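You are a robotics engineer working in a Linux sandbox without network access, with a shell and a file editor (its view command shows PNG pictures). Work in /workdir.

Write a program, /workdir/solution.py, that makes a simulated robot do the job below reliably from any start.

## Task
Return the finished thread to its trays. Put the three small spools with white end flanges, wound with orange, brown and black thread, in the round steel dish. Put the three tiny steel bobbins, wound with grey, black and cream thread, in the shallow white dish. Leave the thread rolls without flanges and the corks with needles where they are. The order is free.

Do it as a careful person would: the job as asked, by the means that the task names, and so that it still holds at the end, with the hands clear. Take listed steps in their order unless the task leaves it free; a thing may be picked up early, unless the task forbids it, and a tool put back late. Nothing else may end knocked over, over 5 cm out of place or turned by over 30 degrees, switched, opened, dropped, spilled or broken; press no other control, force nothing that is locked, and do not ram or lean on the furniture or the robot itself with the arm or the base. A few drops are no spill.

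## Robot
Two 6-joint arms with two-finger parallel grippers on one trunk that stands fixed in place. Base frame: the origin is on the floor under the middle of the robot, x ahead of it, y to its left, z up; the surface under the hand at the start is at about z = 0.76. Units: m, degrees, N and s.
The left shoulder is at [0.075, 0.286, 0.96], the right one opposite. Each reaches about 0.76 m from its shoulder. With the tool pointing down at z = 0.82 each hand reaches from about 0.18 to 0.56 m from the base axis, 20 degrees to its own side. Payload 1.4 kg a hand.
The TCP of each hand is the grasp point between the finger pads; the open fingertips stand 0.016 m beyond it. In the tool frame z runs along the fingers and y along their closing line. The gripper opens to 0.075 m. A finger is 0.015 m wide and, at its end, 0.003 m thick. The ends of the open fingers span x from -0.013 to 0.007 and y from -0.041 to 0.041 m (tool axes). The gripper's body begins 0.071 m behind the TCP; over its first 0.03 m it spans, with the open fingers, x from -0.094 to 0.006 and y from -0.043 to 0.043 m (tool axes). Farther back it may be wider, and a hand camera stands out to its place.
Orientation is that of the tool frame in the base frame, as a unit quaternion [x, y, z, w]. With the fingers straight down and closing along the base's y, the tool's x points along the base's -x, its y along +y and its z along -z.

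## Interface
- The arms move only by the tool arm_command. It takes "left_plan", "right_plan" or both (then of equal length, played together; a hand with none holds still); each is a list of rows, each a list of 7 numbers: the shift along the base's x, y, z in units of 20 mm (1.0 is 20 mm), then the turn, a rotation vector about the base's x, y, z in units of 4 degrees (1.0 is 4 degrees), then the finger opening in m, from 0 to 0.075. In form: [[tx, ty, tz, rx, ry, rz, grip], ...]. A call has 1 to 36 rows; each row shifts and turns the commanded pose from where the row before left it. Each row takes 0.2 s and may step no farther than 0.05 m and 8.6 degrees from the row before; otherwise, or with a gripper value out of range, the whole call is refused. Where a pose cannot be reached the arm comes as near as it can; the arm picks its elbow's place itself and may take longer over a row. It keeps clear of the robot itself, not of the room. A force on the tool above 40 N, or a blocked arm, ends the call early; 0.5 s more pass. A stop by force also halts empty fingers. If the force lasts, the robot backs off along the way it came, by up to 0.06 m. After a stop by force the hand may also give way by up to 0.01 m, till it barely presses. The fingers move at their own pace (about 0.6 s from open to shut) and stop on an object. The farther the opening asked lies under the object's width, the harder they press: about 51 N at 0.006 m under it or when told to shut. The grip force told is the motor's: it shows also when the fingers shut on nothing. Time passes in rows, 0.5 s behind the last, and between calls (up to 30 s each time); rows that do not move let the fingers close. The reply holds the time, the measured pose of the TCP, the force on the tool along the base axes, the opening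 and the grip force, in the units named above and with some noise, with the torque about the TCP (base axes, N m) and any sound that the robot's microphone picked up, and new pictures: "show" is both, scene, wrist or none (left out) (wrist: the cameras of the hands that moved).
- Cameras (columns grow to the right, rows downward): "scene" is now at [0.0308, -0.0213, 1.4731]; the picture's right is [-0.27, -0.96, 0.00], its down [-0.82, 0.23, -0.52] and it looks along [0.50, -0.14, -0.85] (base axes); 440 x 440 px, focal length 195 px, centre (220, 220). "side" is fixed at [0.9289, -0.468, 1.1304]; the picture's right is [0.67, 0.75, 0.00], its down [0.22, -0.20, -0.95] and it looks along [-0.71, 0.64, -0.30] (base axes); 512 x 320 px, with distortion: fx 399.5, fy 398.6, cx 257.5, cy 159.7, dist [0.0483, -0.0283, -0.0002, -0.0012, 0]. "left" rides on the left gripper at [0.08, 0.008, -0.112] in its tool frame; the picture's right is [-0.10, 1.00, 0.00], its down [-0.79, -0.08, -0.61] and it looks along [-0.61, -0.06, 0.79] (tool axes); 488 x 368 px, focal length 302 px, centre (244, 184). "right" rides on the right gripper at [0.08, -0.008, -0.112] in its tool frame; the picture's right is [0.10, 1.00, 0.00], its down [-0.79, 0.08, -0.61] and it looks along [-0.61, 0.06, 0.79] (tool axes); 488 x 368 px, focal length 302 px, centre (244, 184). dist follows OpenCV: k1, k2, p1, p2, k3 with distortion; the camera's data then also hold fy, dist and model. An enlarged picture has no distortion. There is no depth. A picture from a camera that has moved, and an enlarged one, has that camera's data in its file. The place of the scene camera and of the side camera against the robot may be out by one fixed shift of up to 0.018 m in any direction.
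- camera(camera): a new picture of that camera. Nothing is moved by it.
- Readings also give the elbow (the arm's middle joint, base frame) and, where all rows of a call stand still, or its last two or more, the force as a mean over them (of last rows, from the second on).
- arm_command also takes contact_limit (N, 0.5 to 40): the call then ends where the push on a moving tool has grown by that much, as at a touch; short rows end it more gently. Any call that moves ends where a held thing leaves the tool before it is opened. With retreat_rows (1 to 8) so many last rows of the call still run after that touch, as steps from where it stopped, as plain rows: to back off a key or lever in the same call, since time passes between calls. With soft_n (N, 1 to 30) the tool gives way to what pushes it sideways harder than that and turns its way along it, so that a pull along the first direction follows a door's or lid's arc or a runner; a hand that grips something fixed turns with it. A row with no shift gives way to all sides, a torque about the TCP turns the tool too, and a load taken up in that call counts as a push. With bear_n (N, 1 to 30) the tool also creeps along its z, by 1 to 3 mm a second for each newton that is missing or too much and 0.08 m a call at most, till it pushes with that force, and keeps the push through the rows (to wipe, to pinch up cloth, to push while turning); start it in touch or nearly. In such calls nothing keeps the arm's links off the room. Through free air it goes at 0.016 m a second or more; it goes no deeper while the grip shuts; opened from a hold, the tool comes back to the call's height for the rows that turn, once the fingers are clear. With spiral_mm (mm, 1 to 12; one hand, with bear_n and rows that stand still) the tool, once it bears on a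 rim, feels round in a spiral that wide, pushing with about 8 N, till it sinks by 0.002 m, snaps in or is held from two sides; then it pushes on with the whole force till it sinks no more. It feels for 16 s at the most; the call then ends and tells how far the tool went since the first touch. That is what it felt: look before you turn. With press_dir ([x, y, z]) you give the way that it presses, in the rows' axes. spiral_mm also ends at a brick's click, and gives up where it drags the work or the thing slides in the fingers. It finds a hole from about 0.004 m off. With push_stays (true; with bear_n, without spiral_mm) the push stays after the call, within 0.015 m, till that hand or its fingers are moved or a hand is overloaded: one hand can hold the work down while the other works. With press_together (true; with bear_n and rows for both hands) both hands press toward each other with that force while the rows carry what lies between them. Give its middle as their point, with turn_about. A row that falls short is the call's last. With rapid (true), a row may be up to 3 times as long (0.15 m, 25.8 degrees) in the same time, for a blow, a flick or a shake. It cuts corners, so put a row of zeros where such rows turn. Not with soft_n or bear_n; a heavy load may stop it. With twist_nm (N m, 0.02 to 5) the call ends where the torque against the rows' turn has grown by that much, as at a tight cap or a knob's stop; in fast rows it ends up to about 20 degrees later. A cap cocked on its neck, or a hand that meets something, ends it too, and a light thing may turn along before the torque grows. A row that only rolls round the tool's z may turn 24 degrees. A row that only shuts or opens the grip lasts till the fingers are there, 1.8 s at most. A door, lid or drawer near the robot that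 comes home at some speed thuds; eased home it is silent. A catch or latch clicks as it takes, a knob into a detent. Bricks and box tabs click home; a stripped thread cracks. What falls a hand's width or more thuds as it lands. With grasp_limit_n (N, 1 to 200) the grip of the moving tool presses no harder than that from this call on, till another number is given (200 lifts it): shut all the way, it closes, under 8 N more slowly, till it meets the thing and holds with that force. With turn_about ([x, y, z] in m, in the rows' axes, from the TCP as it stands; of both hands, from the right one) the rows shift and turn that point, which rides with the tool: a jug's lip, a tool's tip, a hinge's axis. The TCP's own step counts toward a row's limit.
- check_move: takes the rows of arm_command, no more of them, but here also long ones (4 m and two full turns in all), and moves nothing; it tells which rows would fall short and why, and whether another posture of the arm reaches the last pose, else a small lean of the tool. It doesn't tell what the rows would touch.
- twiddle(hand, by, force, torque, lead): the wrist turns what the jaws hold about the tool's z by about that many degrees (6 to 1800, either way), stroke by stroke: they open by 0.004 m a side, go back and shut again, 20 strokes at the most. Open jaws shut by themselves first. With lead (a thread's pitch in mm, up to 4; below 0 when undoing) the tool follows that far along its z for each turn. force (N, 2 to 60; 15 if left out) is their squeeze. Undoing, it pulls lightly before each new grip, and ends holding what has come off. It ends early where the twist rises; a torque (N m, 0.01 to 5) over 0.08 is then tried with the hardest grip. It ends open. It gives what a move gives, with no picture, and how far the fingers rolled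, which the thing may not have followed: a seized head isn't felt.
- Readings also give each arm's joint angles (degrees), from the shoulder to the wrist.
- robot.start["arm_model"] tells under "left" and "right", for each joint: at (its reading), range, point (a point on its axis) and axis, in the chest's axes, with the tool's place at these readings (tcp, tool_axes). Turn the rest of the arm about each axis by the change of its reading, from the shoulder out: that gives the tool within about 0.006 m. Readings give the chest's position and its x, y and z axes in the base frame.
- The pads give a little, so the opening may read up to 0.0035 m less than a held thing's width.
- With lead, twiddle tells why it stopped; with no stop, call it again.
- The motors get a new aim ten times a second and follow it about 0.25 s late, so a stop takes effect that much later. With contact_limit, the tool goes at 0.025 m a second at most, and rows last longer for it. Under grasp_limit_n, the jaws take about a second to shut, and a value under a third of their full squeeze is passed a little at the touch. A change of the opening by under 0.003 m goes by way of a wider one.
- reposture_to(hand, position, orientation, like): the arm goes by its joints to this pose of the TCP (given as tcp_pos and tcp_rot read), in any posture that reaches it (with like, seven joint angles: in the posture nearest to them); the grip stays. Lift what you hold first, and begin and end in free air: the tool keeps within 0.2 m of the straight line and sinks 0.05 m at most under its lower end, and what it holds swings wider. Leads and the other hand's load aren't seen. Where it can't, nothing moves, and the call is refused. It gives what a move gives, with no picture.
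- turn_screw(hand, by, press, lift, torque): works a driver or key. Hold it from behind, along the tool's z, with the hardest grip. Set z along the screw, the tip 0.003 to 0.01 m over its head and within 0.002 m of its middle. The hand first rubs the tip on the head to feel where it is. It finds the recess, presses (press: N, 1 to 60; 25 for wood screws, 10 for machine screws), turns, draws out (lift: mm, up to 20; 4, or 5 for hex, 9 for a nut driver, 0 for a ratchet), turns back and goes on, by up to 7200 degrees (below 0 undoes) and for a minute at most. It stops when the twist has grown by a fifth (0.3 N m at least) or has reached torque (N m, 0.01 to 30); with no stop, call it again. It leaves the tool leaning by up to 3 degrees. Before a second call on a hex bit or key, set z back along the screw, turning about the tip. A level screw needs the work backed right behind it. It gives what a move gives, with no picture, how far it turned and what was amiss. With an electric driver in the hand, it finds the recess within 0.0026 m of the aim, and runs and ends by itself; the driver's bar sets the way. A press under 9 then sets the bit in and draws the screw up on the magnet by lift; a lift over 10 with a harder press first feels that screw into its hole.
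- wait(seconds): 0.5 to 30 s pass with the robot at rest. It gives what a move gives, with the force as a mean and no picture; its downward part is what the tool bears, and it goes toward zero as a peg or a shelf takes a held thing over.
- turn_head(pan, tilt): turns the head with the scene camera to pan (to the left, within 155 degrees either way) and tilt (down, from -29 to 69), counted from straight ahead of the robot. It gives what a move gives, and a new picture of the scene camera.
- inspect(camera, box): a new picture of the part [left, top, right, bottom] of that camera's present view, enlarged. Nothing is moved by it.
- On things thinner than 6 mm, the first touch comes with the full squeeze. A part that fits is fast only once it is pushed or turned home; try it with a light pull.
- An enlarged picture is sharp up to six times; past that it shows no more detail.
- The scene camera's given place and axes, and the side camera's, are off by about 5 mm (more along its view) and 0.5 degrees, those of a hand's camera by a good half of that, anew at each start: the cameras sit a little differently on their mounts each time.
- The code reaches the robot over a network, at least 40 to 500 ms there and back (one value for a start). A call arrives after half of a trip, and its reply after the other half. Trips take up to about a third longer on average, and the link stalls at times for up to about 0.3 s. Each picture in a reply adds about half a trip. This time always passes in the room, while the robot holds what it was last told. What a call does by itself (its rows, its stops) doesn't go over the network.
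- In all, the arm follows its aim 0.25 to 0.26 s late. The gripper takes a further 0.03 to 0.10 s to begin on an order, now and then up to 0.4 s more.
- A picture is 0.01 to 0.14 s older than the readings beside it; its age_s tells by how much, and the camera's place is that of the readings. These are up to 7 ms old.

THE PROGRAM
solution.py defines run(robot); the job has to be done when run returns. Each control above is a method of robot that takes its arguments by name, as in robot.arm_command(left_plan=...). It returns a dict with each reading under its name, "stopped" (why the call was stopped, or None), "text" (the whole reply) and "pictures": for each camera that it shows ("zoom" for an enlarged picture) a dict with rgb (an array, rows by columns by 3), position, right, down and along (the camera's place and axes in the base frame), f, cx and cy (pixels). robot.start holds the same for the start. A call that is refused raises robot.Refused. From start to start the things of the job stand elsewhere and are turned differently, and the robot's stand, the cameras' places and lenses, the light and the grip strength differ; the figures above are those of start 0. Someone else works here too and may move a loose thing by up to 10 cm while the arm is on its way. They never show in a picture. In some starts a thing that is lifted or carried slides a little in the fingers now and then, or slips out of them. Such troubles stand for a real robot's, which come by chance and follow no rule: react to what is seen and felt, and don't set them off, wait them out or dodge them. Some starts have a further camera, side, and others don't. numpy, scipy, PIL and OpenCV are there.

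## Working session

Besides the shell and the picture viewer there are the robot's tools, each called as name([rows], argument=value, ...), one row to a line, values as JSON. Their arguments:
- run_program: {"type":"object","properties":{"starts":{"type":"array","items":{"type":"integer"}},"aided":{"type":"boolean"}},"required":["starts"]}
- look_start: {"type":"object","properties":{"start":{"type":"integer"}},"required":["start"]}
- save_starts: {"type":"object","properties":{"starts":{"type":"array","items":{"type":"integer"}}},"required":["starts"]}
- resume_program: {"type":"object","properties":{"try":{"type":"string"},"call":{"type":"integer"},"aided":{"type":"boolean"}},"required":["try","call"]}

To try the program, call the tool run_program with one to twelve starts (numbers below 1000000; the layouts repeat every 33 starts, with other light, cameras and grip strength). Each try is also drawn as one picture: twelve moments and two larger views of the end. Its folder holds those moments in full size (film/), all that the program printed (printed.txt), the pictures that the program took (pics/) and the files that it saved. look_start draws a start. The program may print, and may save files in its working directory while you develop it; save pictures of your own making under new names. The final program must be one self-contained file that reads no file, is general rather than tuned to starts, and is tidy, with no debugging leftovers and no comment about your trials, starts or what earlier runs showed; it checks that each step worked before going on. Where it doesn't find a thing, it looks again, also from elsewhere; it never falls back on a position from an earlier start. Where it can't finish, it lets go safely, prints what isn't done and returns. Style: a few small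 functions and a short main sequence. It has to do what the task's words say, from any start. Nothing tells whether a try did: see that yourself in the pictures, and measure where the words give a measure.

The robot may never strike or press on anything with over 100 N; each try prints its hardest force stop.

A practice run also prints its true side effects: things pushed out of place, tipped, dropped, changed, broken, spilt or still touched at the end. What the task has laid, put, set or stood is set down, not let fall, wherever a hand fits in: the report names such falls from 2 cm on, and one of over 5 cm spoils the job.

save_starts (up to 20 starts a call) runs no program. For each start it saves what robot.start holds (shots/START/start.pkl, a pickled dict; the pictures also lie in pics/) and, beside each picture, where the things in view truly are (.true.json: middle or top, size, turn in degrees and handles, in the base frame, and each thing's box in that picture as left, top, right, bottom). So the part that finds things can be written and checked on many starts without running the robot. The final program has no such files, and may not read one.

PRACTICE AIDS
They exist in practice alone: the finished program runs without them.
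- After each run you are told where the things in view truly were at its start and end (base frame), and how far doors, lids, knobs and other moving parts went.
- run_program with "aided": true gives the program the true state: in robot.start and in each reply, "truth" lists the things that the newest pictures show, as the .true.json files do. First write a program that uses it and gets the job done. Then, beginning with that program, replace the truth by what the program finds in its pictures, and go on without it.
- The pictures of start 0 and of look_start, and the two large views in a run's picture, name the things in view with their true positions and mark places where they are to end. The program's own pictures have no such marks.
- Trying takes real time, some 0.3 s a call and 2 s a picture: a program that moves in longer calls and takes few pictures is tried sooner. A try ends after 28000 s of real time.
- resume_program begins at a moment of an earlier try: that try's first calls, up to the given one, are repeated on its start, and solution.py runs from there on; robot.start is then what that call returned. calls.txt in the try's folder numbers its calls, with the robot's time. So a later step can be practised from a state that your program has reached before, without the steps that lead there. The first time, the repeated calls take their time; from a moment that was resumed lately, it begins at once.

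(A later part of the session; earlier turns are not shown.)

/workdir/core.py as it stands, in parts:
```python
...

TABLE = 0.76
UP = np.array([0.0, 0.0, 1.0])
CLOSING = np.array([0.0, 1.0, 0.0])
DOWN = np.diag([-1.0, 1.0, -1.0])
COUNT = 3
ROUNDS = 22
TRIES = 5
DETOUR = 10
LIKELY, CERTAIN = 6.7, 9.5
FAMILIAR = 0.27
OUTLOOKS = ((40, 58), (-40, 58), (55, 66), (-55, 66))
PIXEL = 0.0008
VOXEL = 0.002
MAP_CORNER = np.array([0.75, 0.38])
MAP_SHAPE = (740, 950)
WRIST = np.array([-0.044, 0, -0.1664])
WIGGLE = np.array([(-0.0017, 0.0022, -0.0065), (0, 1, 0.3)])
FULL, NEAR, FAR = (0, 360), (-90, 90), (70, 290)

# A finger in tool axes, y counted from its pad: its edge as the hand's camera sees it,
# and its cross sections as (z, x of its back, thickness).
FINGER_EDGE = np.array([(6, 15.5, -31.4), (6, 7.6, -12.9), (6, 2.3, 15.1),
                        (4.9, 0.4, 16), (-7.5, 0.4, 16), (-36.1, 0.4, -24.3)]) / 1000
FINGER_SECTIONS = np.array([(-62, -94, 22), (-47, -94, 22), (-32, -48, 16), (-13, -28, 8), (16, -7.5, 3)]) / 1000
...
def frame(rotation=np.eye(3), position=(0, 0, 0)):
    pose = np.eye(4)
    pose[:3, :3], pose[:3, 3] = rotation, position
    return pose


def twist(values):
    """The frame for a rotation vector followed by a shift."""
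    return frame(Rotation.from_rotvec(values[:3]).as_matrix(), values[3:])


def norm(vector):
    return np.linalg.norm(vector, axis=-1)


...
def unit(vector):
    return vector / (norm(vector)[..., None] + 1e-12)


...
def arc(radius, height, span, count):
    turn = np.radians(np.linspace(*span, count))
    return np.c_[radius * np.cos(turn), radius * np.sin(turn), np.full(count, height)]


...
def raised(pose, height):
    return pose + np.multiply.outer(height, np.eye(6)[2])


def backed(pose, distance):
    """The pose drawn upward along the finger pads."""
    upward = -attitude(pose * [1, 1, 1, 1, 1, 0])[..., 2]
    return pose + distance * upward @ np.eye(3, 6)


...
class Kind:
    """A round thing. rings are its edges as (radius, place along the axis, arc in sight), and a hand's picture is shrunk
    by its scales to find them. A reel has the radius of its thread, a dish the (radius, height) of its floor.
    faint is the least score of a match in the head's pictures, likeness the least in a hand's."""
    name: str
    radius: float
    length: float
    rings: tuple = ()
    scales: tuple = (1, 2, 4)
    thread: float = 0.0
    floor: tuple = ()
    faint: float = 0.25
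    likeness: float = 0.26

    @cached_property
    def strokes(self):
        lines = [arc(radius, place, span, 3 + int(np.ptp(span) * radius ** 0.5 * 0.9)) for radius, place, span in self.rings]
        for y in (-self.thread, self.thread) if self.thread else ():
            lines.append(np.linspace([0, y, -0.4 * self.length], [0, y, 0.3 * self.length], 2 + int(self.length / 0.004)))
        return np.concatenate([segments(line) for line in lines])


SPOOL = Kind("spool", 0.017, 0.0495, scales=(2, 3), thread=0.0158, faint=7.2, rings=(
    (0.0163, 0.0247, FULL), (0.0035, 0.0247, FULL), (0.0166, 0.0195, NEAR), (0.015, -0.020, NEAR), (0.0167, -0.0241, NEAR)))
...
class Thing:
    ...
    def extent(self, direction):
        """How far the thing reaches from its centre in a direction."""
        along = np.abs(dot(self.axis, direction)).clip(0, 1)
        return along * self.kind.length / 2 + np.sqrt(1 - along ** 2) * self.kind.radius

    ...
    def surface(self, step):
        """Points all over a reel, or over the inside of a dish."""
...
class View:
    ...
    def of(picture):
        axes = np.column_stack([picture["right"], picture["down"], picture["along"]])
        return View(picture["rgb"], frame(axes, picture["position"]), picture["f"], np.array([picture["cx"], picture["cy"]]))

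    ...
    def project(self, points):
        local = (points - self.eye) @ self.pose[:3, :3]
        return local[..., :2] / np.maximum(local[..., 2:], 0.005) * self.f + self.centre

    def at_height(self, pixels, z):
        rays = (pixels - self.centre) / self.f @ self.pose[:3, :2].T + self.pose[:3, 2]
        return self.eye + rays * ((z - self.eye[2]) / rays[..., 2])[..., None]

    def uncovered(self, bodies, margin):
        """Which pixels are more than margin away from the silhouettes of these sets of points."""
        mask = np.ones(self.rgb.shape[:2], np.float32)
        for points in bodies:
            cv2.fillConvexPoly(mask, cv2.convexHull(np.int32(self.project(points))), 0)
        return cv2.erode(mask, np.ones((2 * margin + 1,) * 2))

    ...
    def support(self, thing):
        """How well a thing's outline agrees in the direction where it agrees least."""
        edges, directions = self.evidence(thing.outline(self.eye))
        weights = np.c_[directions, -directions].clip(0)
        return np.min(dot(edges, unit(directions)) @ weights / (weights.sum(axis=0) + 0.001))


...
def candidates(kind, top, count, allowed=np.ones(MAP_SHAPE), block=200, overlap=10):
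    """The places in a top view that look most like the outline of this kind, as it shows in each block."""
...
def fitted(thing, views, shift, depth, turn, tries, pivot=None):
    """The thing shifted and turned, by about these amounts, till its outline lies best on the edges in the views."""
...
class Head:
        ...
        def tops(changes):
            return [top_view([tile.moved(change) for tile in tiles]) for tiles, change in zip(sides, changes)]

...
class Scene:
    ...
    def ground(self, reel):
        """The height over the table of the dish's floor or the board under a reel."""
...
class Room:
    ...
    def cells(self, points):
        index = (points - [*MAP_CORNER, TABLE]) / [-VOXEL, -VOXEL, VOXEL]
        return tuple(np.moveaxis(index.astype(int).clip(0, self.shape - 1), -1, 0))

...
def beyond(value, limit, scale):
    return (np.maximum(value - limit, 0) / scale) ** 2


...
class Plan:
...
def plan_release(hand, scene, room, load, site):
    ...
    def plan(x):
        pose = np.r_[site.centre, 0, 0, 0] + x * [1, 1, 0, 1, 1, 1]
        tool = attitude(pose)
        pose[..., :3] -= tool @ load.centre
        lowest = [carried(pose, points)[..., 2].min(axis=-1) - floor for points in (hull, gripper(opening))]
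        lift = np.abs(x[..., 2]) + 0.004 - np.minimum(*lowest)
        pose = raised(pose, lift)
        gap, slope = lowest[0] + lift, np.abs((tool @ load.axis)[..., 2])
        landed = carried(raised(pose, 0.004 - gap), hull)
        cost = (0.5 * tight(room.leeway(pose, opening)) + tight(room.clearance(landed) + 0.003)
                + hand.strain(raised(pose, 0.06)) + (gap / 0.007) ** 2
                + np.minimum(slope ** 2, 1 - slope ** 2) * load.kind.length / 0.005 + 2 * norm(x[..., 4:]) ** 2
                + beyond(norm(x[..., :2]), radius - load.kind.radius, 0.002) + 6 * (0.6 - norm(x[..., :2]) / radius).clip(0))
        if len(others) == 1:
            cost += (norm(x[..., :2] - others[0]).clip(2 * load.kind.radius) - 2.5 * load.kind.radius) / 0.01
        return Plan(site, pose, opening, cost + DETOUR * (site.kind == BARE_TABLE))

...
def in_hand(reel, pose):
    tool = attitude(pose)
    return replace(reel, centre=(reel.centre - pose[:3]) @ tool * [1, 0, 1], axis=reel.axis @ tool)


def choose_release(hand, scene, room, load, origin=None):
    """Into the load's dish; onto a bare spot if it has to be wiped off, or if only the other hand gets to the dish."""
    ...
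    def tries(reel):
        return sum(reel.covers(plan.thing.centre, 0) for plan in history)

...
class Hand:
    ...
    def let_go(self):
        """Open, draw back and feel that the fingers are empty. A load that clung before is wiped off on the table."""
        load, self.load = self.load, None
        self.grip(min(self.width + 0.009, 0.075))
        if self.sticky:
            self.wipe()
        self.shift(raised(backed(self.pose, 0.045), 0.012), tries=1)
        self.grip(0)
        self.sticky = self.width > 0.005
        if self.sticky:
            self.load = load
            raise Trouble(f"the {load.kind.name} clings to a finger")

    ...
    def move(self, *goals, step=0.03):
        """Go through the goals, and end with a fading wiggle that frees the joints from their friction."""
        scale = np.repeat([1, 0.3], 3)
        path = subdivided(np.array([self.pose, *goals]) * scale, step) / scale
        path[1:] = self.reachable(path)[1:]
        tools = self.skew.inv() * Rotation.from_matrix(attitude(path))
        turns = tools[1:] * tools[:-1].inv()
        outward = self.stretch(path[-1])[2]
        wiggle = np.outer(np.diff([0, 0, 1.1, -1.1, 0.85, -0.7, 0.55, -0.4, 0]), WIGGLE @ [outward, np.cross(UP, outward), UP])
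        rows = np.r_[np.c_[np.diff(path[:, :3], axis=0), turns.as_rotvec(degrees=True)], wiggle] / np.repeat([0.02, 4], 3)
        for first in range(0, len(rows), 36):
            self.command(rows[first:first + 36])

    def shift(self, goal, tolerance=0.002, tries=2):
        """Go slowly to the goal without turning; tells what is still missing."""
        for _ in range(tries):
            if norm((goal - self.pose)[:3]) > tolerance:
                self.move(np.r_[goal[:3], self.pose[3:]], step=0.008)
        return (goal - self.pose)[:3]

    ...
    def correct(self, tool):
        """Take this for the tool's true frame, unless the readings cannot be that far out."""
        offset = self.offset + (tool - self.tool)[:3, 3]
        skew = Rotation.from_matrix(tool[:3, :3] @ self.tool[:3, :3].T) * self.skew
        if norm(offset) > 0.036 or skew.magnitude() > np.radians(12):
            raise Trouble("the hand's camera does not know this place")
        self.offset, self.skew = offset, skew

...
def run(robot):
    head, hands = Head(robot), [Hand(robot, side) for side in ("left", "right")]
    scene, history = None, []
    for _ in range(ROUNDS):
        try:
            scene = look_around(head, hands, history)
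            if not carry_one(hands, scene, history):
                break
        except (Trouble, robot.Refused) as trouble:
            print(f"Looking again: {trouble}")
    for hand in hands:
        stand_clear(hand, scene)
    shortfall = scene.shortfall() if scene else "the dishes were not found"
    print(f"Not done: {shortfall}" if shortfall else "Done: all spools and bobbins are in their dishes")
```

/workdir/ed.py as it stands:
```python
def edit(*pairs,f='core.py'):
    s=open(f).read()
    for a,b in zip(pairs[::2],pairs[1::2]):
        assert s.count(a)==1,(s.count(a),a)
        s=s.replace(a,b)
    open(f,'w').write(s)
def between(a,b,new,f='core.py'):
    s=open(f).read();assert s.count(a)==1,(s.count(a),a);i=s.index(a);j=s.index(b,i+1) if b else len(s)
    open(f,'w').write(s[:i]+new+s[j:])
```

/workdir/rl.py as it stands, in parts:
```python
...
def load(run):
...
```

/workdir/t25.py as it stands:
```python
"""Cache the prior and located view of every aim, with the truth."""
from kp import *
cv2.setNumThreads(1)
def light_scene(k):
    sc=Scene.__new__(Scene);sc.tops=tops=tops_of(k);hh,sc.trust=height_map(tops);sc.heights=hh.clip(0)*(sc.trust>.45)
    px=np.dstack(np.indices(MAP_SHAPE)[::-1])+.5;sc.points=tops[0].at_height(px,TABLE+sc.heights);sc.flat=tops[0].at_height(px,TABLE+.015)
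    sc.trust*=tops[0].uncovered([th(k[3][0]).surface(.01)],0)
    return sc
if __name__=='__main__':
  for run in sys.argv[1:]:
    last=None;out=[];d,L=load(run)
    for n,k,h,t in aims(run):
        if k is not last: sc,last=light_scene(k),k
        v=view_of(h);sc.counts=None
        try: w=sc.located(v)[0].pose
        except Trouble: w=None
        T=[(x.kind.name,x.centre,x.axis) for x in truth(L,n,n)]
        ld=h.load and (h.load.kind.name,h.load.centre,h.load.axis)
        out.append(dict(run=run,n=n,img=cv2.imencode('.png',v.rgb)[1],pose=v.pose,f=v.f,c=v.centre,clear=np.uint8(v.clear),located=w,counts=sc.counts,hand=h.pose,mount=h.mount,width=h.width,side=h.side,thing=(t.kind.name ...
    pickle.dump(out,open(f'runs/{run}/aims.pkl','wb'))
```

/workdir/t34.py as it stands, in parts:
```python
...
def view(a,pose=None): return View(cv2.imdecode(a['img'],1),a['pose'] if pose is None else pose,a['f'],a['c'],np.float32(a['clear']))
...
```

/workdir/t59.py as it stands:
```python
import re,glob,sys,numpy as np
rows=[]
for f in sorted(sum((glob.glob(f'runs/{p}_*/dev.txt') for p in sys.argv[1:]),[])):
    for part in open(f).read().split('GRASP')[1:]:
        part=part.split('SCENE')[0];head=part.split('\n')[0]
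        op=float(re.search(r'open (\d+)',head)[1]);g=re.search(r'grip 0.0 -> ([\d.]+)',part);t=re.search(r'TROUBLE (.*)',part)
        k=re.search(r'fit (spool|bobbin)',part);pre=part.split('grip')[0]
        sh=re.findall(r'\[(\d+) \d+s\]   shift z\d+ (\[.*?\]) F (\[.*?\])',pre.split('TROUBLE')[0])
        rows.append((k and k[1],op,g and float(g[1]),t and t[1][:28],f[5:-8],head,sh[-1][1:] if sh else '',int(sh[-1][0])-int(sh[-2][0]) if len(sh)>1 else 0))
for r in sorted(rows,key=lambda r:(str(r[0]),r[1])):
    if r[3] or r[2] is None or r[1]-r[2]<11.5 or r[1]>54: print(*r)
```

View /workdir/v/a.png

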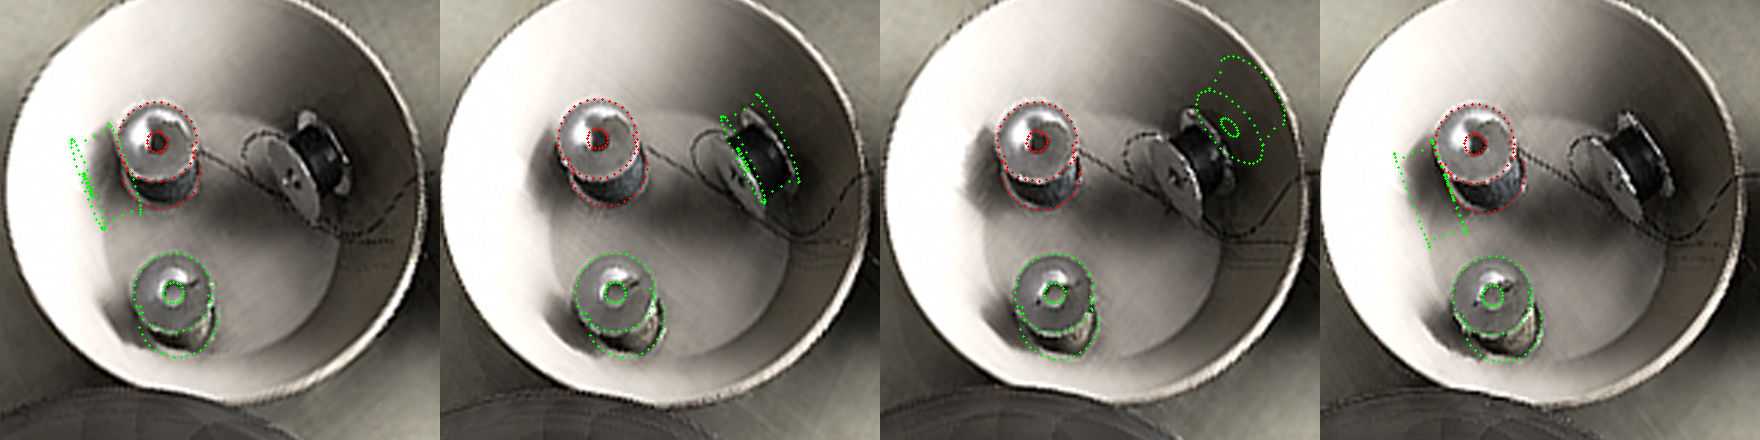

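```bash
cd /workdir && cat t71.py; python t71.py 033 | tail -30; python t59.py 033 | cut -c1-200; cat t63.py | head -30
```

```text
"""Every closing grip: width and how far the hand jumped."""
from kp import *
import glob,os
rows=[]
for d in sorted(glob.glob('runs/0*')):
    if not os.path.exists(d+'/log.pkl'): continue
    try: _,L=load(d[5:])
    except Exception as e: continue
    for n in range(2,len(L)):
        name,kw,r=L[n];p=L[n-1][2]
        if name!='arm_command' or not isinstance(r,dict) or not isinstance(p,dict): continue
        side='left' if 'left_plan' in kw else 'right';P=np.array(kw[side+'_plan'])
        if side+'_tcp_pos' not in p: continue
        w0,w=p[side+'_gripper_width'],r[side+'_gripper_width']
        if np.abs(P[:,:6]).sum()==0 and w0-w>.003 and p[side+'_tcp_pos'][2]<.80 and w<.028 and w0<.05:
            j=(np.array(r[side+'_tcp_pos'])-p[side+'_tcp_pos'])*1e3
            e=Rotation.from_matrix(Rotation.from_quat(p[side+'_tcp_rot']).as_matrix()@DOWN).as_euler('ZXY',degrees=True)
            rows.append((np.linalg.norm(j),d[5:],n,side,w0*1e3,w*1e3,j,e,kw.get('grasp_limit_n'),r[side+'_finger_force']))
print(len(rows), sum(r[5]<15 for r in rows))
for r in sorted(rows,key=lambda r:-r[0])[:14]: print(*r[1:])
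print()
for r in rows:
    if min(abs(r[5]-11.2),abs(r[5]-21))>.8: print(*r[1:])
print('----')
for lab,sel in (('face',lambda r:3<r[5]<15),('rim',lambda r:r[5]>15)):
  for lim in (8,20):
    R=[r for r in rows if sel(r) and r[8]==lim]
    if R: print(lab,lim,len(R),'jump z pct',np.percentile([r[6][2] for r in R],[5,25,50,75,95]),'force pct',np.percentile([r[9] for r in R],[5,25,50,75,95]))
for r in sorted([r for r in rows if 3<r[5]<15 and r[8]==8],key=lambda r:r[7][2]): print(r[3][0],'%.0f %.1f'%(r[4],r[5]),'lean %.0f pitch %.0f'%tuple(r[7][1:]),'dz %.1f F %.0f'%(r[6][2],r[9]),end=' | ')
019_start6406 151 left 39.1 20.0 [-0.4 -0.1  0.2] [-28.1  -1.2 -20.4] 8 11.4
019_start9748 150 left 36.900000000000006 19.900000000000002 [-0.1  0.2  0.4] [64.2  3.  10.8] 8 12.3
020_start265222 279 left 38.0 20.1 [-0.2  0.4  0.1] [-56.7   1.9 -11.1] 8 7.3
020_start469625 149 right 37.900000000000006 20.0 [-0.1  0.1  0.1] [40.1  2.1 -0.9] 8 6.8
020_start549334 180 left 37.1 20.0 [-0.8  0.2  0.3] [-49.8   1.4 -28.9] 8 11.9
020_start583767 154 left 38.9 20.1 [0.3 0.2 0. ] [-70.8  -0.2 -16.2] 8 7.0
020_start798089 192 right 48.7 19.7 [ 0.2 -0.1  0.1] [ 18.7  -7.4 -11.1] 8 11.9
020_start839014 155 left 37.900000000000006 20.1 [0.3 0.5 0.4] [-66.8   0.  -22.5] 8 5.6
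021_start114064 160 left 37.199999999999996 20.1 [-1.5  0.3  0.1] [-28.8   0.2 -29.5] 8 7.4
021_start150728 289 left 38.1 20.2 [-0.4  0.1 -0.1] [-72.2  -4.  -12.1] 8 6.9
021_start40749 152 right 38.800000000000004 20.0 [1.3 0.1 0.6] [-34.2   0.7  -4.1] 8 11.1
021_start77390 158 right 38.800000000000004 20.0 [1.7 0.9 0.8] [-63.3  -2.8  -0.8] 8 11.4
021_start816786 151 left 39.0 19.900000000000002 [-0.1  0.1 -0.2] [-74.1   1.1  -0.5] 8 10.4
022_start262866 150 left 36.0 20.0 [-0.2  0.   0.2] [-74.9  -1.2 -25.5] 8 9.9
022_start326554 151 right 39.1 20.0 [1.2 0.4 0.3] [-63.1   0.3   1.9] 8 12.0
022_start326554 347 right 38.199999999999996 20.1 [-0.1 -0.1  0.1] [122.4  -1.9 -17.1] 8 7.7
022_start463244 256 left 28.9 8.9 [ 9.6 -3.8 12.2] [-75.7   0.4 -27.1] 8 6.1
022_start510206 469 left 36.1 0.0 [-0.2 -0.2  0. ] [ -3.7 -13.8 -21. ] 8 6.1
033_start121314 153 left 38.1 20.1 [-0.3 -0.1  0. ] [-11.   -2.9   0.5] 8 6.4
033_start214215 151 right 38.1 20.0 [-0.7 -2.6 -0.1] [-1.8  2.5 -0.4] 8 6.9
033_start707747 156 left 36.1 20.1 [-0.2  1.6  1.1] [-56.9   0.2  -2.4] 8 10.5
033_start745092 152 right 38.1 20.2 [-0.1  0.5 -0.1] [-72.9   4.1  -0.1] 8 8.0
033_start795724 152 right 37.8 20.0 [-0.2 -0.8  0. ] [89.9 -1.1 -6.5] 8 10.5
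033_start943088 154 right 38.0 20.0 [-0.3  0.   0.1] [-36.5   2.    5.6] 8 10.5
----
face 8 132 jump z pct [-0.7 -0.1  0.1  0.5  2.1] force pct [ 5.8  6.4  9.8 24.1 27.6]
face 20 26 jump z pct [-0.8 -0.4  0.1  0.5  1.8] force pct [19.7 21.4 24.9 27.1 28.7]
rim 8 77 jump z pct [-0.5 -0.1  0.1  0.3  1.3] force pct [ 6.   6.9  7.5 10.1 11.9]
rim 20 17 jump z pct [-0.6 -0.2  0.1  0.3  1.3] force pct [15.9 16.2 16.6 17.2 19.1]
l 27 11.3 lean 2 pitch -35 dz -0.2 F 26 | l 27 11.2 lean 6 pitch -33 dz -0.2 F 26 | l 27 11.2 lean 10 pitch -32 dz -0.3 F 10 | l 28 11.2 lean 1 pitch -32 dz 2.3 F 6 | l 28 11.5 lean 0 pitch -31 dz -1.0 F 7 | l 29 10.9 lean -1 pitch -31 dz -0.2 F 12 | l 27 11.2 lean 0 pitch -30 dz -1.0 F 7 | l 23 11.2 lean 2 pitch -30 dz 0.1 F 6 | l 28 11.0 lean 2 pitch -30 dz -0.2 F 6 | l 28 11.2 lean 4 pitch -30 dz 0.8 F 11 | l 21 11.0 lean -10 pitch -29 dz 0.1 F 28 | l 28 11.1 lean -4 pitch -29 dz 0.1 F 6 | l 29 11.4 lean 1 pitch -29 dz -0.5 F 6 | l 28 11.1 lean 0 pitch -29 dz 0.0 F 6 | l 28 11.0 lean -7 pitch -28 dz 0.2 F 7 | l 22 11.1 lean 1 pitch -28 dz -0.9 F 6 | l 28 11.1 lean -1 pitch -28 dz 0.0 F 7 | l 28 11.3 lean 2 pitch -28 dz 0.1 F 10 | l 26 11.3 lean -0 pitch -27 dz -0.2 F 6 | r 27 11.3 lean 3 pitch -27 dz -0.8 F 10 | l 29 8.9 lean 0 pitch -27 dz 12.2 F 6 | r 18 11.1 lean 1 pitch -27 dz 0.1 F 26 | l 25 11.2 lean -1 pitch -26 dz 0.4 F 11 | r 30 11.0 lean 5 pitch -26 dz 1.3 F 20 | r 23 11.0 lean 0 pitch -26 dz 0.5 F 7 | r 18 11.1 lean -1 pitch -25 dz 0.5 F 7 | r 26 11.1 lean 1 pitch -25 dz 0.2 F 11 | r 27 11.0 lean 0 pitch -24 dz 0.0 F 7 | l 28 11.1 lean 1 pitch -24 dz 0.1 F 19 | l 26 11.1 lean 1 pitch -23 dz -0.5 F 27 | l 26 11.1 lean 0 pitch -23 dz 0.2 F 26 | l 27 10.9 lean 4 pitch -23 dz 0.0 F 25 | r 48 11.1 lean -1 pitch -23 dz 0.8 F 26 | l 28 11.4 lean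 -0 pitch -22 dz 0.3 F 6 | l 28 11.0 lean 1 pitch -22 dz 0.5 F 7 | l 28 11.0 lean 3 pitch -22 dz -0.2 F 24 | l 28 11.1 lean -1 pitch -22 dz 0.3 F 7 | l 28 11.4 lean -1 pitch -21 dz 0.7 F 5 | r 26 11.1 lean -1 pitch -21 dz -1.1 F 6 | l 28 11.1 lean 0 pitch -20 dz -0.1 F 6 | l 28 11.0 lean 1 pitch -20 dz -0.1 F 11 | r 27 11.2 lean 3 pitch -20 dz 0.0 F 6 | l 28 11.2 lean 0 pitch -20 dz 0.1 F 25 | r 28 10.9 lean -5 pitch -20 dz 0.5 F 11 | l 28 11.1 lean -2 pitch -19 dz 2.2 F 7 | r 32 11.3 lean 4 pitch -19 dz -0.6 F 6 | l 32 11.2 lean -1 pitch -19 dz -0.3 F 24 | r 27 11.0 lean 3 pitch -19 dz 0.3 F 23 | l 27 11.1 lean 1 pitch -18 dz -0.1 F 24 | l 28 11.4 lean 6 pitch -18 dz -1.0 F 11 | r 32 11.4 lean -2 pitch -18 dz -0.2 F 6 | r 30 10.9 lean -1 pitch -17 dz 0.8 F 24 | r 25 11.1 lean -3 pitch -17 dz -0.1 F 27 | l 27 11.2 lean 3 pitch -17 dz 0.2 F 6 | r 29 11.4 lean 3 pitch -16 dz -0.2 F 11 | l 28 10.8 lean 2 pitch -14 dz 0.4 F 24 | r 27 11.1 lean -3 pitch -14 dz -0.1 F 6 | l 26 11.0 lean -3 pitch -14 dz 0.1 F 6 | l 28 11.1 lean 2 pitch -13 dz 2.2 F 24 | l 29 11.2 lean 0 pitch -13 dz 0.3 F 23 | l 27 11.3 lean 0 pitch -13 dz 0.5 F 10 | r 34 11.3 lean 7 pitch -10 dz 0.0 F 6 | r 27 11.1 lean 2 pitch -10 dz 0.0 F 9 | r 27 11.1 lean -2 pitch -9 dz -0.5 F 28 | r 29 11.1 lean -2 pitch -7 dz 0.1 F 28 | r 27 11.0 lean -1 pitch -6 dz 0.1 F 26 | r 27 10.8 lean 2 pitch -6 dz -0.1 F 28 | r 26 11.0 lean 3 pitch -5 dz 1.6 F 26 | r 27 11.3 lean 2 pitch -5 dz -0.7 F 6 | r 28 11.1 lean 4 pitch -5 dz -0.1 F 24 | r 28 10.2 lean -3 pitch -4 dz 1.1 F 22 | r 28 11.7 lean -4 pitch -3 dz -0.7 F 9 | r 28 11.0 lean -5 pitch -2 dz -0.1 F 11 | r 27 10.9 lean 0 pitch -2 dz -0.4 F 28 | r 27 11.0 lean 4 pitch -2 dz -0.6 F 22 | r 28 11.1 lean -1 pitch -1 dz 0.9 F 7 | r 27 11.0 lean -1 pitch -1 dz 0.2 F 28 | r 26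 11.1 lean -4 pitch -0 dz 0.0 F 6 | r 26 11.0 lean -3 pitch -0 dz 1.2 F 27 | r 29 11.1 lean 4 pitch 0 dz 0.2 F 7 | r 28 11.2 lean 6 pitch 0 dz -0.3 F 24 | r 26 11.2 lean 4 pitch 0 dz -0.1 F 24 | r 29 11.1 lean -4 pitch 0 dz -0.2 F 6 | r 27 11.1 lean 8 pitch 1 dz 0.1 F 25 | r 27 11.1 lean -1 pitch 1 dz 0.1 F 23 | r 27 11.5 lean -0 pitch 1 dz 0.3 F 6 | r 29 11.2 lean -2 pitch 1 dz 0.5 F 7 | r 28 11.0 lean 4 pitch 1 dz 0.1 F 7 | r 29 11.1 lean 1 pitch 1 dz -0.1 F 8 | r 25 11.1 lean 2 pitch 1 dz -0.4 F 12 | r 28 10.9 lean -1 pitch 2 dz 0.6 F 28 | r 26 11.1 lean -5 pitch 2 dz 0.2 F 7 | r 29 11.3 lean 2 pitch 2 dz 0.3 F 12 | r 28 11.2 lean 1 pitch 2 dz 0.1 F 11 | r 28 11.1 lean 5 pitch 3 dz 0.8 F 10 | r 28 11.2 lean 2 pitch 3 dz -0.1 F 11 | r 27 11.3 lean 2 pitch 3 dz 0.5 F 7 | r 28 11.1 lean 3 pitch 3 dz 0.3 F 7 | r 27 11.0 lean 3 pitch 4 dz -0.4 F 26 | r 23 11.3 lean 3 pitch 4 dz -0.1 F 24 | r 25 11.3 lean -4 pitch 4 dz 0.1 F 6 | r 26 11.1 lean -2 pitch 4 dz 0.0 F 7 | r 28 11.3 lean 4 pitch 4 dz 0.2 F 7 | r 27 11.2 lean -3 pitch 4 dz -0.3 F 6 | r 27 11.2 lean 3 pitch 5 dz -0.2 F 27 | r 28 11.2 lean -1 pitch 5 dz 0.1 F 6 | r 26 11.1 lean -0 pitch 5 dz 0.3 F 10 | r 26 11.2 lean 2 pitch 5 dz 2.4 F 23 | r 28 11.2 lean -1 pitch 6 dz 0.9 F 10 | r 28 11.3 lean 2 pitch 7 dz 0.3 F 7 | r 29 11.4 lean 1 pitch 7 dz 0.1 F 7 | r 26 11.4 lean -1 pitch 7 dz 0.1 F 6 | r 28 11.0 lean -1 pitch 7 dz 1.0 F 6 | r 27 10.9 lean 2 pitch 8 dz 2.1 F 6 | r 28 11.2 lean 1 pitch 8 dz 0.1 F 22 | r 27 11.4 lean 2 pitch 8 dz 0.5 F 6 | r 27 10.7 lean 1 pitch 9 dz 1.0 F 28 | r 27 11.2 lean 3 pitch 9 dz 0.0 F 10 | r 28 11.1 lean 4 pitch 9 dz 0.0 F 7 | r 28 11.1 lean 4 pitch 10 dz 0.1 F 6 | r 28 10.9 lean 1 pitch 10 dz 0.8 F 25 | r 28 11.3 lean -1 pitch 11 dz 0.5 F 5 | r 27 11.2 lean 3 pitch 11 dz 1.9 F 6 | r 29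 10.9 lean -1 pitch 13 dz 2.2 F 9 | r 18 11.1 lean -2 pitch 13 dz 0.7 F 6 | r 29 11.2 lean 3 pitch 14 dz 0.1 F 6 | r 28 10.7 lean 1 pitch 14 dz 0.3 F 21 | r 26 11.2 lean -0 pitch 14 dz 0.4 F 6 | r 27 11.0 lean 3 pitch 16 dz 2.5 F 25 | r 29 10.9 lean 0 pitch 16 dz -0.1 F 23 | r 26 11.3 lean -0 pitch 17 dz 0.2 F 7 | r 26 11.2 lean -2 pitch 19 dz 0.1 F 6 | spool 55.0 33.5 None 033_start463244  left [417.3  -3.8  21.8  -1.1   0.9 -10.6] open 55 cost 0.7 ('[ 1.  -0.8  1. ]', '[2.1, -2.7, 1.0]') 0
spool 55.0 33.7 None 033_start745092  right [364.4 -59.6  22.2  -0.3  -1.5  -3. ] open 55 cost 0.9 ('[2.3 2.  2.7]', '[-1.1, -0.1, 0.0]') 1
spool 56.0 33.5 None 033_start214215  right [461.6 -61.7  22.8   1.3   3.1  -5.1] open 56 cost 1.4 ('[ 0.7  0.5 -1.8]', '[-4.6, -1.5, 0.7]') 0
spool 57.0 33.6 None 033_start333720  left [408.   43.5  22.8   0.4   3.8  -2.2] open 57 cost 1.3 ('[-0.5  0.3 -0.3]', '[-3.5, 2.0, -0.5]') 0
spool 57.0 33.4 None 033_start943088  right [416.8 -60.7  22.5  -0.9   3.2  -3.3] open 57 cost 0.9 ('[ 0.2  0.2 -1.2]', '[-1.1, -0.2, 1.1]') 0
spool 58.0 33.4 None 033_start795724  right [363.7 -47.6  22.3   0.9   2.4  -3.6] open 58 cost 1.2 ('[ 0.7 -0.5  0.8]', '[0.3, 0.3, 0.1]') 0
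spool 59.0 33.4 None 033_start614914  left [361.1   2.   22.4   1.9   1.4  -0.3] open 59 cost 1.4 ('[-0.1  0.6  0.5]', '[-2.1, 1.7, -0.1]') 0
spool 59.0 33.3 None 033_start707747  left [372.   47.1  23.1   0.2   4.3  -1.4] open 59 cost 0.9 ('[-0.  -1.   1.5]', '[3.3, -1.9, -2.0]') 0
spool 59.0 33.2 None 033_start943088  right [481.5 -54.7  22.3 -13.5  -1.  -20.5] open 59 cost 7.0 ('[-1.  -0.6 -0.2]', '[-3.0, -2.9, 0.0]') 1
spool 61.0 34.0 None 033_start214215  right [526.3 -55.5  22.7 -15.5   1.4 -24.2] open 61 cost 6.7 ('[-0.1  0.5  1.4]', '[-2.5, -1.3, 0.6]') 0
spool 61.0 33.4 None 033_start249788  left [521.6   7.8  22.5 -13.2  -1.5 -28.9] open 61 cost 8.6 ('[-0.7  1.  -1.2]', '[-6.3, 4.8, 1.2]') 0
spool 63.0 33.7 None 033_start614914  left [425.6   8.6  22.7 -18.5   1.1 -21.8] open 63 cost 7.6 ('[-0.6 -0.1 -1.2]', '[1.8, -2.1, -0.4]') 0
spool 64.0 50.7 None 033_start463244  left [341.9  -2.3  24.9 -97.7  -0.1  -3.8] open 64 cost 4.7 ('[ 0.3 -1.6  0.9]', '[1.9, -1.5, -0.1]') 1
spool 64.0 50.6 None 033_start745092  right [287.4 -61.7  25.   82.3   0.    1.2] open 64 cost 4.2 ('[-0.1 -0.2 -0.2]', '[0.1, 0.2, -0.7]') 0
spool 64.0 50.8 None 033_start795724  right [287.3 -50.2  24.8  82.7   0.   -5.5] open 64 cost 4.6 ('[-0.3  0.2  0.1]', '[-2.6, -4.1, 0.4]') 0
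spool 64.0 50.8 None 033_start943088  right [339.4 -62.6  25.   83.7   0.    0. ] open 64 cost 4.0 ('[-0.1  0.9  0.5]', '[-0.3, -1.0, -0.1]') 0
spool 65.0 50.6 None 033_start121314  right [285.7  39.4  25.   84.   -0.1  -1. ] open 65 cost 4.7 ('[0.4 0.5 1.5]', '[1.8, 0.9, 1.0]') 0
spool 65.0 50.8 None 033_start249788  left [382.    1.1  24.7 -96.5  -0.3  -7.8] open 65 cost 4.7 ('[-0.5 -0.4  1.2]', '[1.4, -3.0, -0.2]') 0
spool 65.0 50.6 None 033_start707747  right [294.2  45.2  25.   84.5   0.1  -0.8] open 65 cost 5.3 ('[ 0.5 -1.3 -0.9]', '[-1.4, -2.1, -1.0]') 0
spool 67.0 50.9 None 033_start333720  right [329.8  41.7  25.   82.9   0.   -0.2] open 67 cost 5.1 ('[0.2 1.3 0.8]', '[1.6, 1.3, -0.2]') 0
spool 67.0 50.7 None 033_start614914  right [284.   -0.3  24.9  83.2   0.   -1.6] open 67 cost 5.1 ('[-0.3 -0.3  0.1]', '[-1.6, -3.1, -0.6]') 0
spool 68.0 50.5 None 033_start214215  right [383.9 -63.8  24.9  75.9   0.8  -2.3] open 68 cost 8.9 ('[-1.3 -0.5 -1.6]', '[-3.2, -2.5, 0.7]') 1
"""Cork before (top) and at the end (bottom)."""
from t25 import *
ims=[]
for run in sys.argv[1:]:
    d,L=load(run);S=[k for k in keeps(d) if k[0]=='scene'];S=[k for k in S if np.allclose(k[2][0][1],S[0][2][0][1],atol=.003)]
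    c=np.r_[S[0][3][0][1][:2],0]+[-.08,-.18,.78];g=c+np.dstack([*(-(np.indices((250,190))-np.array([125,95])[:,None,None])*.0007),np.zeros((250,190))])
    P=[sample(t.rgb,t.project(g))[...,::-1].copy() for t in (tops_of(S[0])[0],tops_of(S[-1])[0])]
    gr=[l for l in open(d+'/dev.txt') if 'GRASP' in l][0].split(']')[1].split()[-3:]
    cv2.putText(P[0],run[9:],(4,14),0,.5,(0,0,255),1);cv2.putText(P[1],' '.join(gr),(4,14),0,.5,(0,0,255),1);ims.append(np.vstack(P))
cv2.imwrite('v/a.png',np.vstack([np.hstack(ims[:10]),np.hstack(ims[10:20])]) if len(ims)==20 else np.hstack(ims))
```

```bash
cd /workdir && cat > e28.py <<'E'
from ed import *
between('TABLE = 0.76\n','# A finger in tool axes','''TABLE = 0.76
UP = np.array([0.0, 0.0, 1.0])

COUNT = 3                     # reels of each kind; a reel is a spool or a bobbin
ROUNDS = 22                   # most rounds of looking and carrying
TRIES = 5                     # most grasps at one reel
DETOUR = 10                   # planning cost of leaving a reel on the table for the other hand
LIKELY, CERTAIN = 6.7, 9.5    # scores of a reel's match in the head's pictures
FAMILIAR = 0.27               # least agreement of a hand's picture with the map
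OUTLOOKS = ((40, 58), (-40, 58), (55, 66), (-55, 66))  # pan and tilt of the head

PIXEL = 0.0008
VOXEL = 0.002
MAP_CORNER = np.array([0.75, 0.38])
MAP_SHAPE = (740, 950)
FULL, NEAR, FAR = (0, 360), (-90, 90), (70, 290)  # parts of a ring, in degrees from the side of the eye

DOWN = np.diag([-1.0, 1.0, -1.0])         # the tool's axes with the fingers straight down
CLOSING = np.array([0.0, 1.0, 0.0])       # in tool axes
WRIST = np.array([-0.044, 0, -0.1664])    # in tool axes
WIGGLE = np.array([(-0.0017, 0.0022, -0.0065), (0, 1, 0.3)])  # shift and turn: outward, aside, up

''')
edit('        self.shift(raised(backed(self.pose, 0.045), 0.012), tries=1)\n','        self.move(raised(self.pose, 0.005), raised(backed(self.pose, 0.045), 0.016), step=0.008)\n',
'print(f"Not done: {shortfall}" if shortfall else "Done: all spools and bobbins are in their dishes")',
'print(f"Not seen to be done: {shortfall}" if shortfall else "Done: all spools and bobbins are in their dishes")')
E
python e28.py; awk 'length>120 {print FILENAME":"FNR": "$0}' core.py
```

```text
core.py:119:     """A round thing. rings are its edges as (radius, place along the axis, arc in sight), and a hand's picture is shrunk
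core.py:134:         lines = [arc(radius, place, span, 3 + int(np.ptp(span) * radius ** 0.5 * 0.9)) for radius, place, span in self.rings]
core.py:136:             lines.append(np.linspace([0, y, -0.4 * self.length], [0, y, 0.3 * self.length], 2 + int(self.length / 0.004)))
core.py:141:     (0.0163, 0.0247, FULL), (0.0035, 0.0247, FULL), (0.0166, 0.0195, NEAR), (0.015, -0.020, NEAR), (0.0167, -0.0241, NEAR)))
core.py:229:         return View(picture["rgb"], frame(axes, picture["position"]), picture["f"], np.array([picture["cx"], picture["cy"]]))
core.py:306:         total += cv2.warpPerspective(np.float32(np.dstack([tile.rgb * fade, fade])), warp, MAP_SHAPE[::-1], flags=cv2.INTER_CUBIC)
core.py:373:         return replace(thing, centre=thing.centre + x[..., :3] @ axes + np.cross(spin, lever), axis=unit(thing.axis + np.cross(spin, thing.axis)))
core.py:383:     dish = max((fitted(guess, tops, 0.002, depth, 0, 500) for guess in candidates(kind, tops[0], 4)), key=lambda thing: thing.score)
core.py:433:         corners = (spots.min(axis=0) + (0.88 * cells[counts > 3] - 0.06) * side).clip(0, size - side).astype(int).tolist()
core.py:461:         self.points, self.flat = (np.float32(tops[0].at_height(pixels, TABLE + height)) for height in (self.heights, 0.015))
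core.py:474:         odds = np.where(self.changed | in_dish, 1.5, right_height) * top.uncovered([reel.surface(0.005) for reel in self.reels], 4)
core.py:479:             reel.score = guess.score * (0.5 + np.mean([view.support(reel) for view in self.tops])) * (0.8 + 0.4 * end_in_sight)
core.py:491:         return replace(reel, centre=top.at_height(top.project(reel.centre), TABLE + self.ground(reel) + reel.extent(UP)))
core.py:515:         return "; ".join(f"{self.count(kind)} of {COUNT} {kind.name}s seen in the {dish.name}, {outside[kind]} outside it"
core.py:519:         """The free room between the known things, the bunches of needles and the rest of the relief, rid of its specks."""
core.py:545:         """A hand's view laid over the map: its pixel for each place, where it has clear sight, and the detail in both."""
core.py:558:         """Rows of a landmark's point and the pixel where the view shows it, sought within reach of where it should be."""
core.py:722:                 + beyond(norm(x[..., :2]), radius - load.kind.radius, 0.002) + 6 * (0.6 - norm(x[..., :2]) / radius).clip(0))
core.py:754:     costs = [grasp.cost + choose_release(hand, scene, room, in_hand(reel, grasp.pose), reel.centre).cost for hand, grasp in options]
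core.py:773:     return min(reels, key=lambda reel: (reel.score < LIKELY, tries(reel), reel.kind != SPOOL, reel.centre[0]), default=None)
core.py:874:         wiggle = np.outer(np.diff([0, 0, 1.1, -1.1, 0.85, -0.7, 0.55, -0.4, 0]), WIGGLE @ [outward, np.cross(UP, outward), UP])
core.py:875:         rows = np.r_[np.c_[np.diff(path[:, :3], axis=0), turns.as_rotvec(degrees=True)], wiggle] / np.repeat([0.02, 4], 3)
core.py:919:             self.reading = self.robot.reposture_to(hand=self.side, position=raised(rest, 0.02)[:3].tolist(), orientation=[0, 1, 0, 0])
core.py:953:         self.correct(twist([*np.cross(seen.axis, thing.axis), *thing.centre]) @ frame(position=-seen.centre) @ self.tool)
```

```bash
cd /workdir && cat > e29.py <<'E'
from ed import *
between('    """A round thing. rings are','    name: str','''    """A round thing.

    rings are its edges as (radius, place along the axis, arc in sight); a hand's picture is shrunk by its scales
    to find them. A reel has the radius of its thread, a dish the (radius, height) of its floor.
    faint is the least score of a match in the head's pictures, likeness the least in a hand's.
    """
''')
edit(
'''        lines = [arc(radius, place, span, 3 + int(np.ptp(span) * radius ** 0.5 * 0.9)) for radius, place, span in self.rings]
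''','''        lines = [arc(radius, place, span, 3 + int(np.ptp(span) * radius ** 0.5 * 0.9))
                 for radius, place, span in self.rings]
''',
'''            lines.append(np.linspace([0, y, -0.4 * self.length], [0, y, 0.3 * self.length], 2 + int(self.length / 0.004)))
''','''            ends = [0, y, -0.4 * self.length], [0, y, 0.3 * self.length]
            lines.append(np.linspace(*ends, 2 + int(self.length / 0.004)))
''',
'''(0.0035, 0.0247, FULL), (0.0166, 0.0195, NEAR)''','''(0.0035, 0.0247, FULL),
    (0.0166, 0.0195, NEAR)''',
'''        return View(picture["rgb"], frame(axes, picture["position"]), picture["f"], np.array([picture["cx"], picture["cy"]]))
''','''        centre = np.array([picture["cx"], picture["cy"]])
        return View(picture["rgb"], frame(axes, picture["position"]), picture["f"], centre)
''',
'''        total += cv2.warpPerspective(np.float32(np.dstack([tile.rgb * fade, fade])), warp, MAP_SHAPE[::-1], flags=cv2.INTER_CUBIC)
''','''        weighted = np.float32(np.dstack([tile.rgb * fade, fade]))
        total += cv2.warpPerspective(weighted, warp, MAP_SHAPE[::-1], flags=cv2.INTER_CUBIC)
''',
'''        return replace(thing, centre=thing.centre + x[..., :3] @ axes + np.cross(spin, lever), axis=unit(thing.axis + np.cross(spin, thing.axis)))
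''','''        return replace(thing, centre=thing.centre + x[..., :3] @ axes + np.cross(spin, lever),
                       axis=unit(thing.axis + np.cross(spin, thing.axis)))
''',
'''    dish = max((fitted(guess, tops, 0.002, depth, 0, 500) for guess in candidates(kind, tops[0], 4)), key=lambda thing: thing.score)
''','''    fits = [fitted(guess, tops, 0.002, depth, 0, 500) for guess in candidates(kind, tops[0], 6)]
    dish = max(fits, key=lambda fit: fit.score)
''',
'''        corners = (spots.min(axis=0) + (0.88 * cells[counts > 3] - 0.06) * side).clip(0, size - side).astype(int).tolist()
        replies = [self.robot.inspect(camera="scene", box=[x, y, x + side, y + side]) for x, y in corners]
        return [View.of(reply["pictures"]["zoom"]) for reply in replies]
''','''        corners = (spots.min(axis=0) + (0.88 * cells[counts > 3] - 0.06) * side).clip(0, size - side)
        boxes = [[x, y, x + side, y + side] for x, y in corners.astype(int).tolist()]
        return [View.of(self.robot.inspect(camera="scene", box=box)["pictures"]["zoom"]) for box in boxes]
''',
'''        self.points, self.flat = (np.float32(tops[0].at_height(pixels, TABLE + height)) for height in (self.heights, 0.015))
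''','''        self.points = np.float32(tops[0].at_height(pixels, TABLE + self.heights))
        self.flat = np.float32(tops[0].at_height(pixels, TABLE + 0.015))
''',
'''        odds = np.where(self.changed | in_dish, 1.5, right_height) * top.uncovered([reel.surface(0.005) for reel in self.reels], 4)
''','''        unclaimed = top.uncovered([reel.surface(0.005) for reel in self.reels], 4)
        odds = np.where(self.changed | in_dish, 1.5, right_height) * unclaimed
''',
'''            reel.score = guess.score * (0.5 + np.mean([view.support(reel) for view in self.tops])) * (0.8 + 0.4 * end_in_sight)
''','''            support = np.mean([view.support(reel) for view in self.tops])
            reel.score = guess.score * (0.5 + support) * (0.8 + 0.4 * end_in_sight)
''',
'''        return replace(reel, centre=top.at_height(top.project(reel.centre), TABLE + self.ground(reel) + reel.extent(UP)))
''','''        z = TABLE + self.ground(reel) + reel.extent(UP)
        return replace(reel, centre=top.at_height(top.project(reel.centre), z))
''',
'''the bunches of needles and the rest of the relief, rid of its specks."""''','''the bunches of needles and the rest of the relief."""''',
'''its pixel for each place, where it has clear sight, and the detail in both."""''','''its pixel for each place, where it sees clearly, the detail in both."""''',
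'''the pixel where the view shows it, sought within reach of where it should be."""''','''the pixel where the view shows it, sought near where it should be."""''',
'''                + beyond(norm(x[..., :2]), radius - load.kind.radius, 0.002) + 6 * (0.6 - norm(x[..., :2]) / radius).clip(0))
''','''                + beyond(off_centre, radius - load.kind.radius, 0.002) + 6 * (0.6 - off_centre / radius).clip(0))
''',
'''        gap, slope = lowest[0] + lift, np.abs((tool @ load.axis)[..., 2])
''','''        gap, slope, off_centre = lowest[0] + lift, np.abs((tool @ load.axis)[..., 2]), norm(x[..., :2])
''',
'''    costs = [grasp.cost + choose_release(hand, scene, room, in_hand(reel, grasp.pose), reel.centre).cost for hand, grasp in options]
''','''    costs = [grasp.cost + choose_release(hand, scene, room, in_hand(reel, grasp.pose), reel.centre).cost
             for hand, grasp in options]
''',
'''    return min(reels, key=lambda reel: (reel.score < LIKELY, tries(reel), reel.kind != SPOOL, reel.centre[0]), default=None)
''','''    reels.sort(key=lambda reel: (reel.score < LIKELY, tries(reel), reel.kind != SPOOL, reel.centre[0]))
    return reels[0] if reels else None
''',
'''        wiggle = np.outer(np.diff([0, 0, 1.1, -1.1, 0.85, -0.7, 0.55, -0.4, 0]), WIGGLE @ [outward, np.cross(UP, outward), UP])
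        rows = np.r_[np.c_[np.diff(path[:, :3], axis=0), turns.as_rotvec(degrees=True)], wiggle] / np.repeat([0.02, 4], 3)
''','''        wiggle = np.outer(np.diff(SWINGS), WIGGLE @ [outward, np.cross(UP, outward), UP])
        rows = np.r_[steps, wiggle] / np.repeat([0.02, 4], 3)
''',
'''        turns = tools[1:] * tools[:-1].inv()
''','''        steps = np.c_[np.diff(path[:, :3], axis=0), (tools[1:] * tools[:-1].inv()).as_rotvec(degrees=True)]
''',
'''outward, aside, up
''','''outward, aside, up
SWINGS = (0, 0, 1.1, -1.1, 0.85, -0.7, 0.55, -0.4, 0)
''',
'''            self.reading = self.robot.reposture_to(hand=self.side, position=raised(rest, 0.02)[:3].tolist(), orientation=[0, 1, 0, 0])
''','''            position = raised(rest, 0.02)[:3].tolist()
            self.reading = self.robot.reposture_to(hand=self.side, position=position, orientation=[0, 1, 0, 0])
''',
'''        self.correct(twist([*np.cross(seen.axis, thing.axis), *thing.centre]) @ frame(position=-seen.centre) @ self.tool)
''','''        change = twist([*np.cross(seen.axis, thing.axis), *thing.centre]) @ frame(position=-seen.centre)
        self.correct(change @ self.tool)
''')
E
python e29.py; awk 'length>120 {print FILENAME":"FNR": "$0}' core.py; cp core.py core_v17.py; cat core.py harness.py > solution.py; python -c "import solution"; python - <<'E'
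import numpy as np
r=np.random.default_rng(77)
for L in ([5,11,16,21,22,31,20],[27,26,3,4,13,17,0,2,7,9],[10,18,19,23,30,5,21,11,32,24],[1,16,22,31,20,27,8,12,15,29]):
    print([int(r.integers(300,30000))*33+l for l in L])
E
```

```text
core.py:530:         return "; ".join(f"{self.count(kind)} of {COUNT} {kind.name}s seen in the {dish.name}, {outside[kind]} outside it"
[68480, 780197, 631966, 550098, 789514, 248950, 857723]
[337716, 959039, 322248, 360364, 392284, 329918, 795234, 193580, 98875, 902988]
[376078, 216201, 785485, 724934, 753486, 733793, 601875, 961631, 138071, 766548]
[362572, 671005, 863368, 453055, 968570, 210369, 703007, 149337, 167556, 50354]
```

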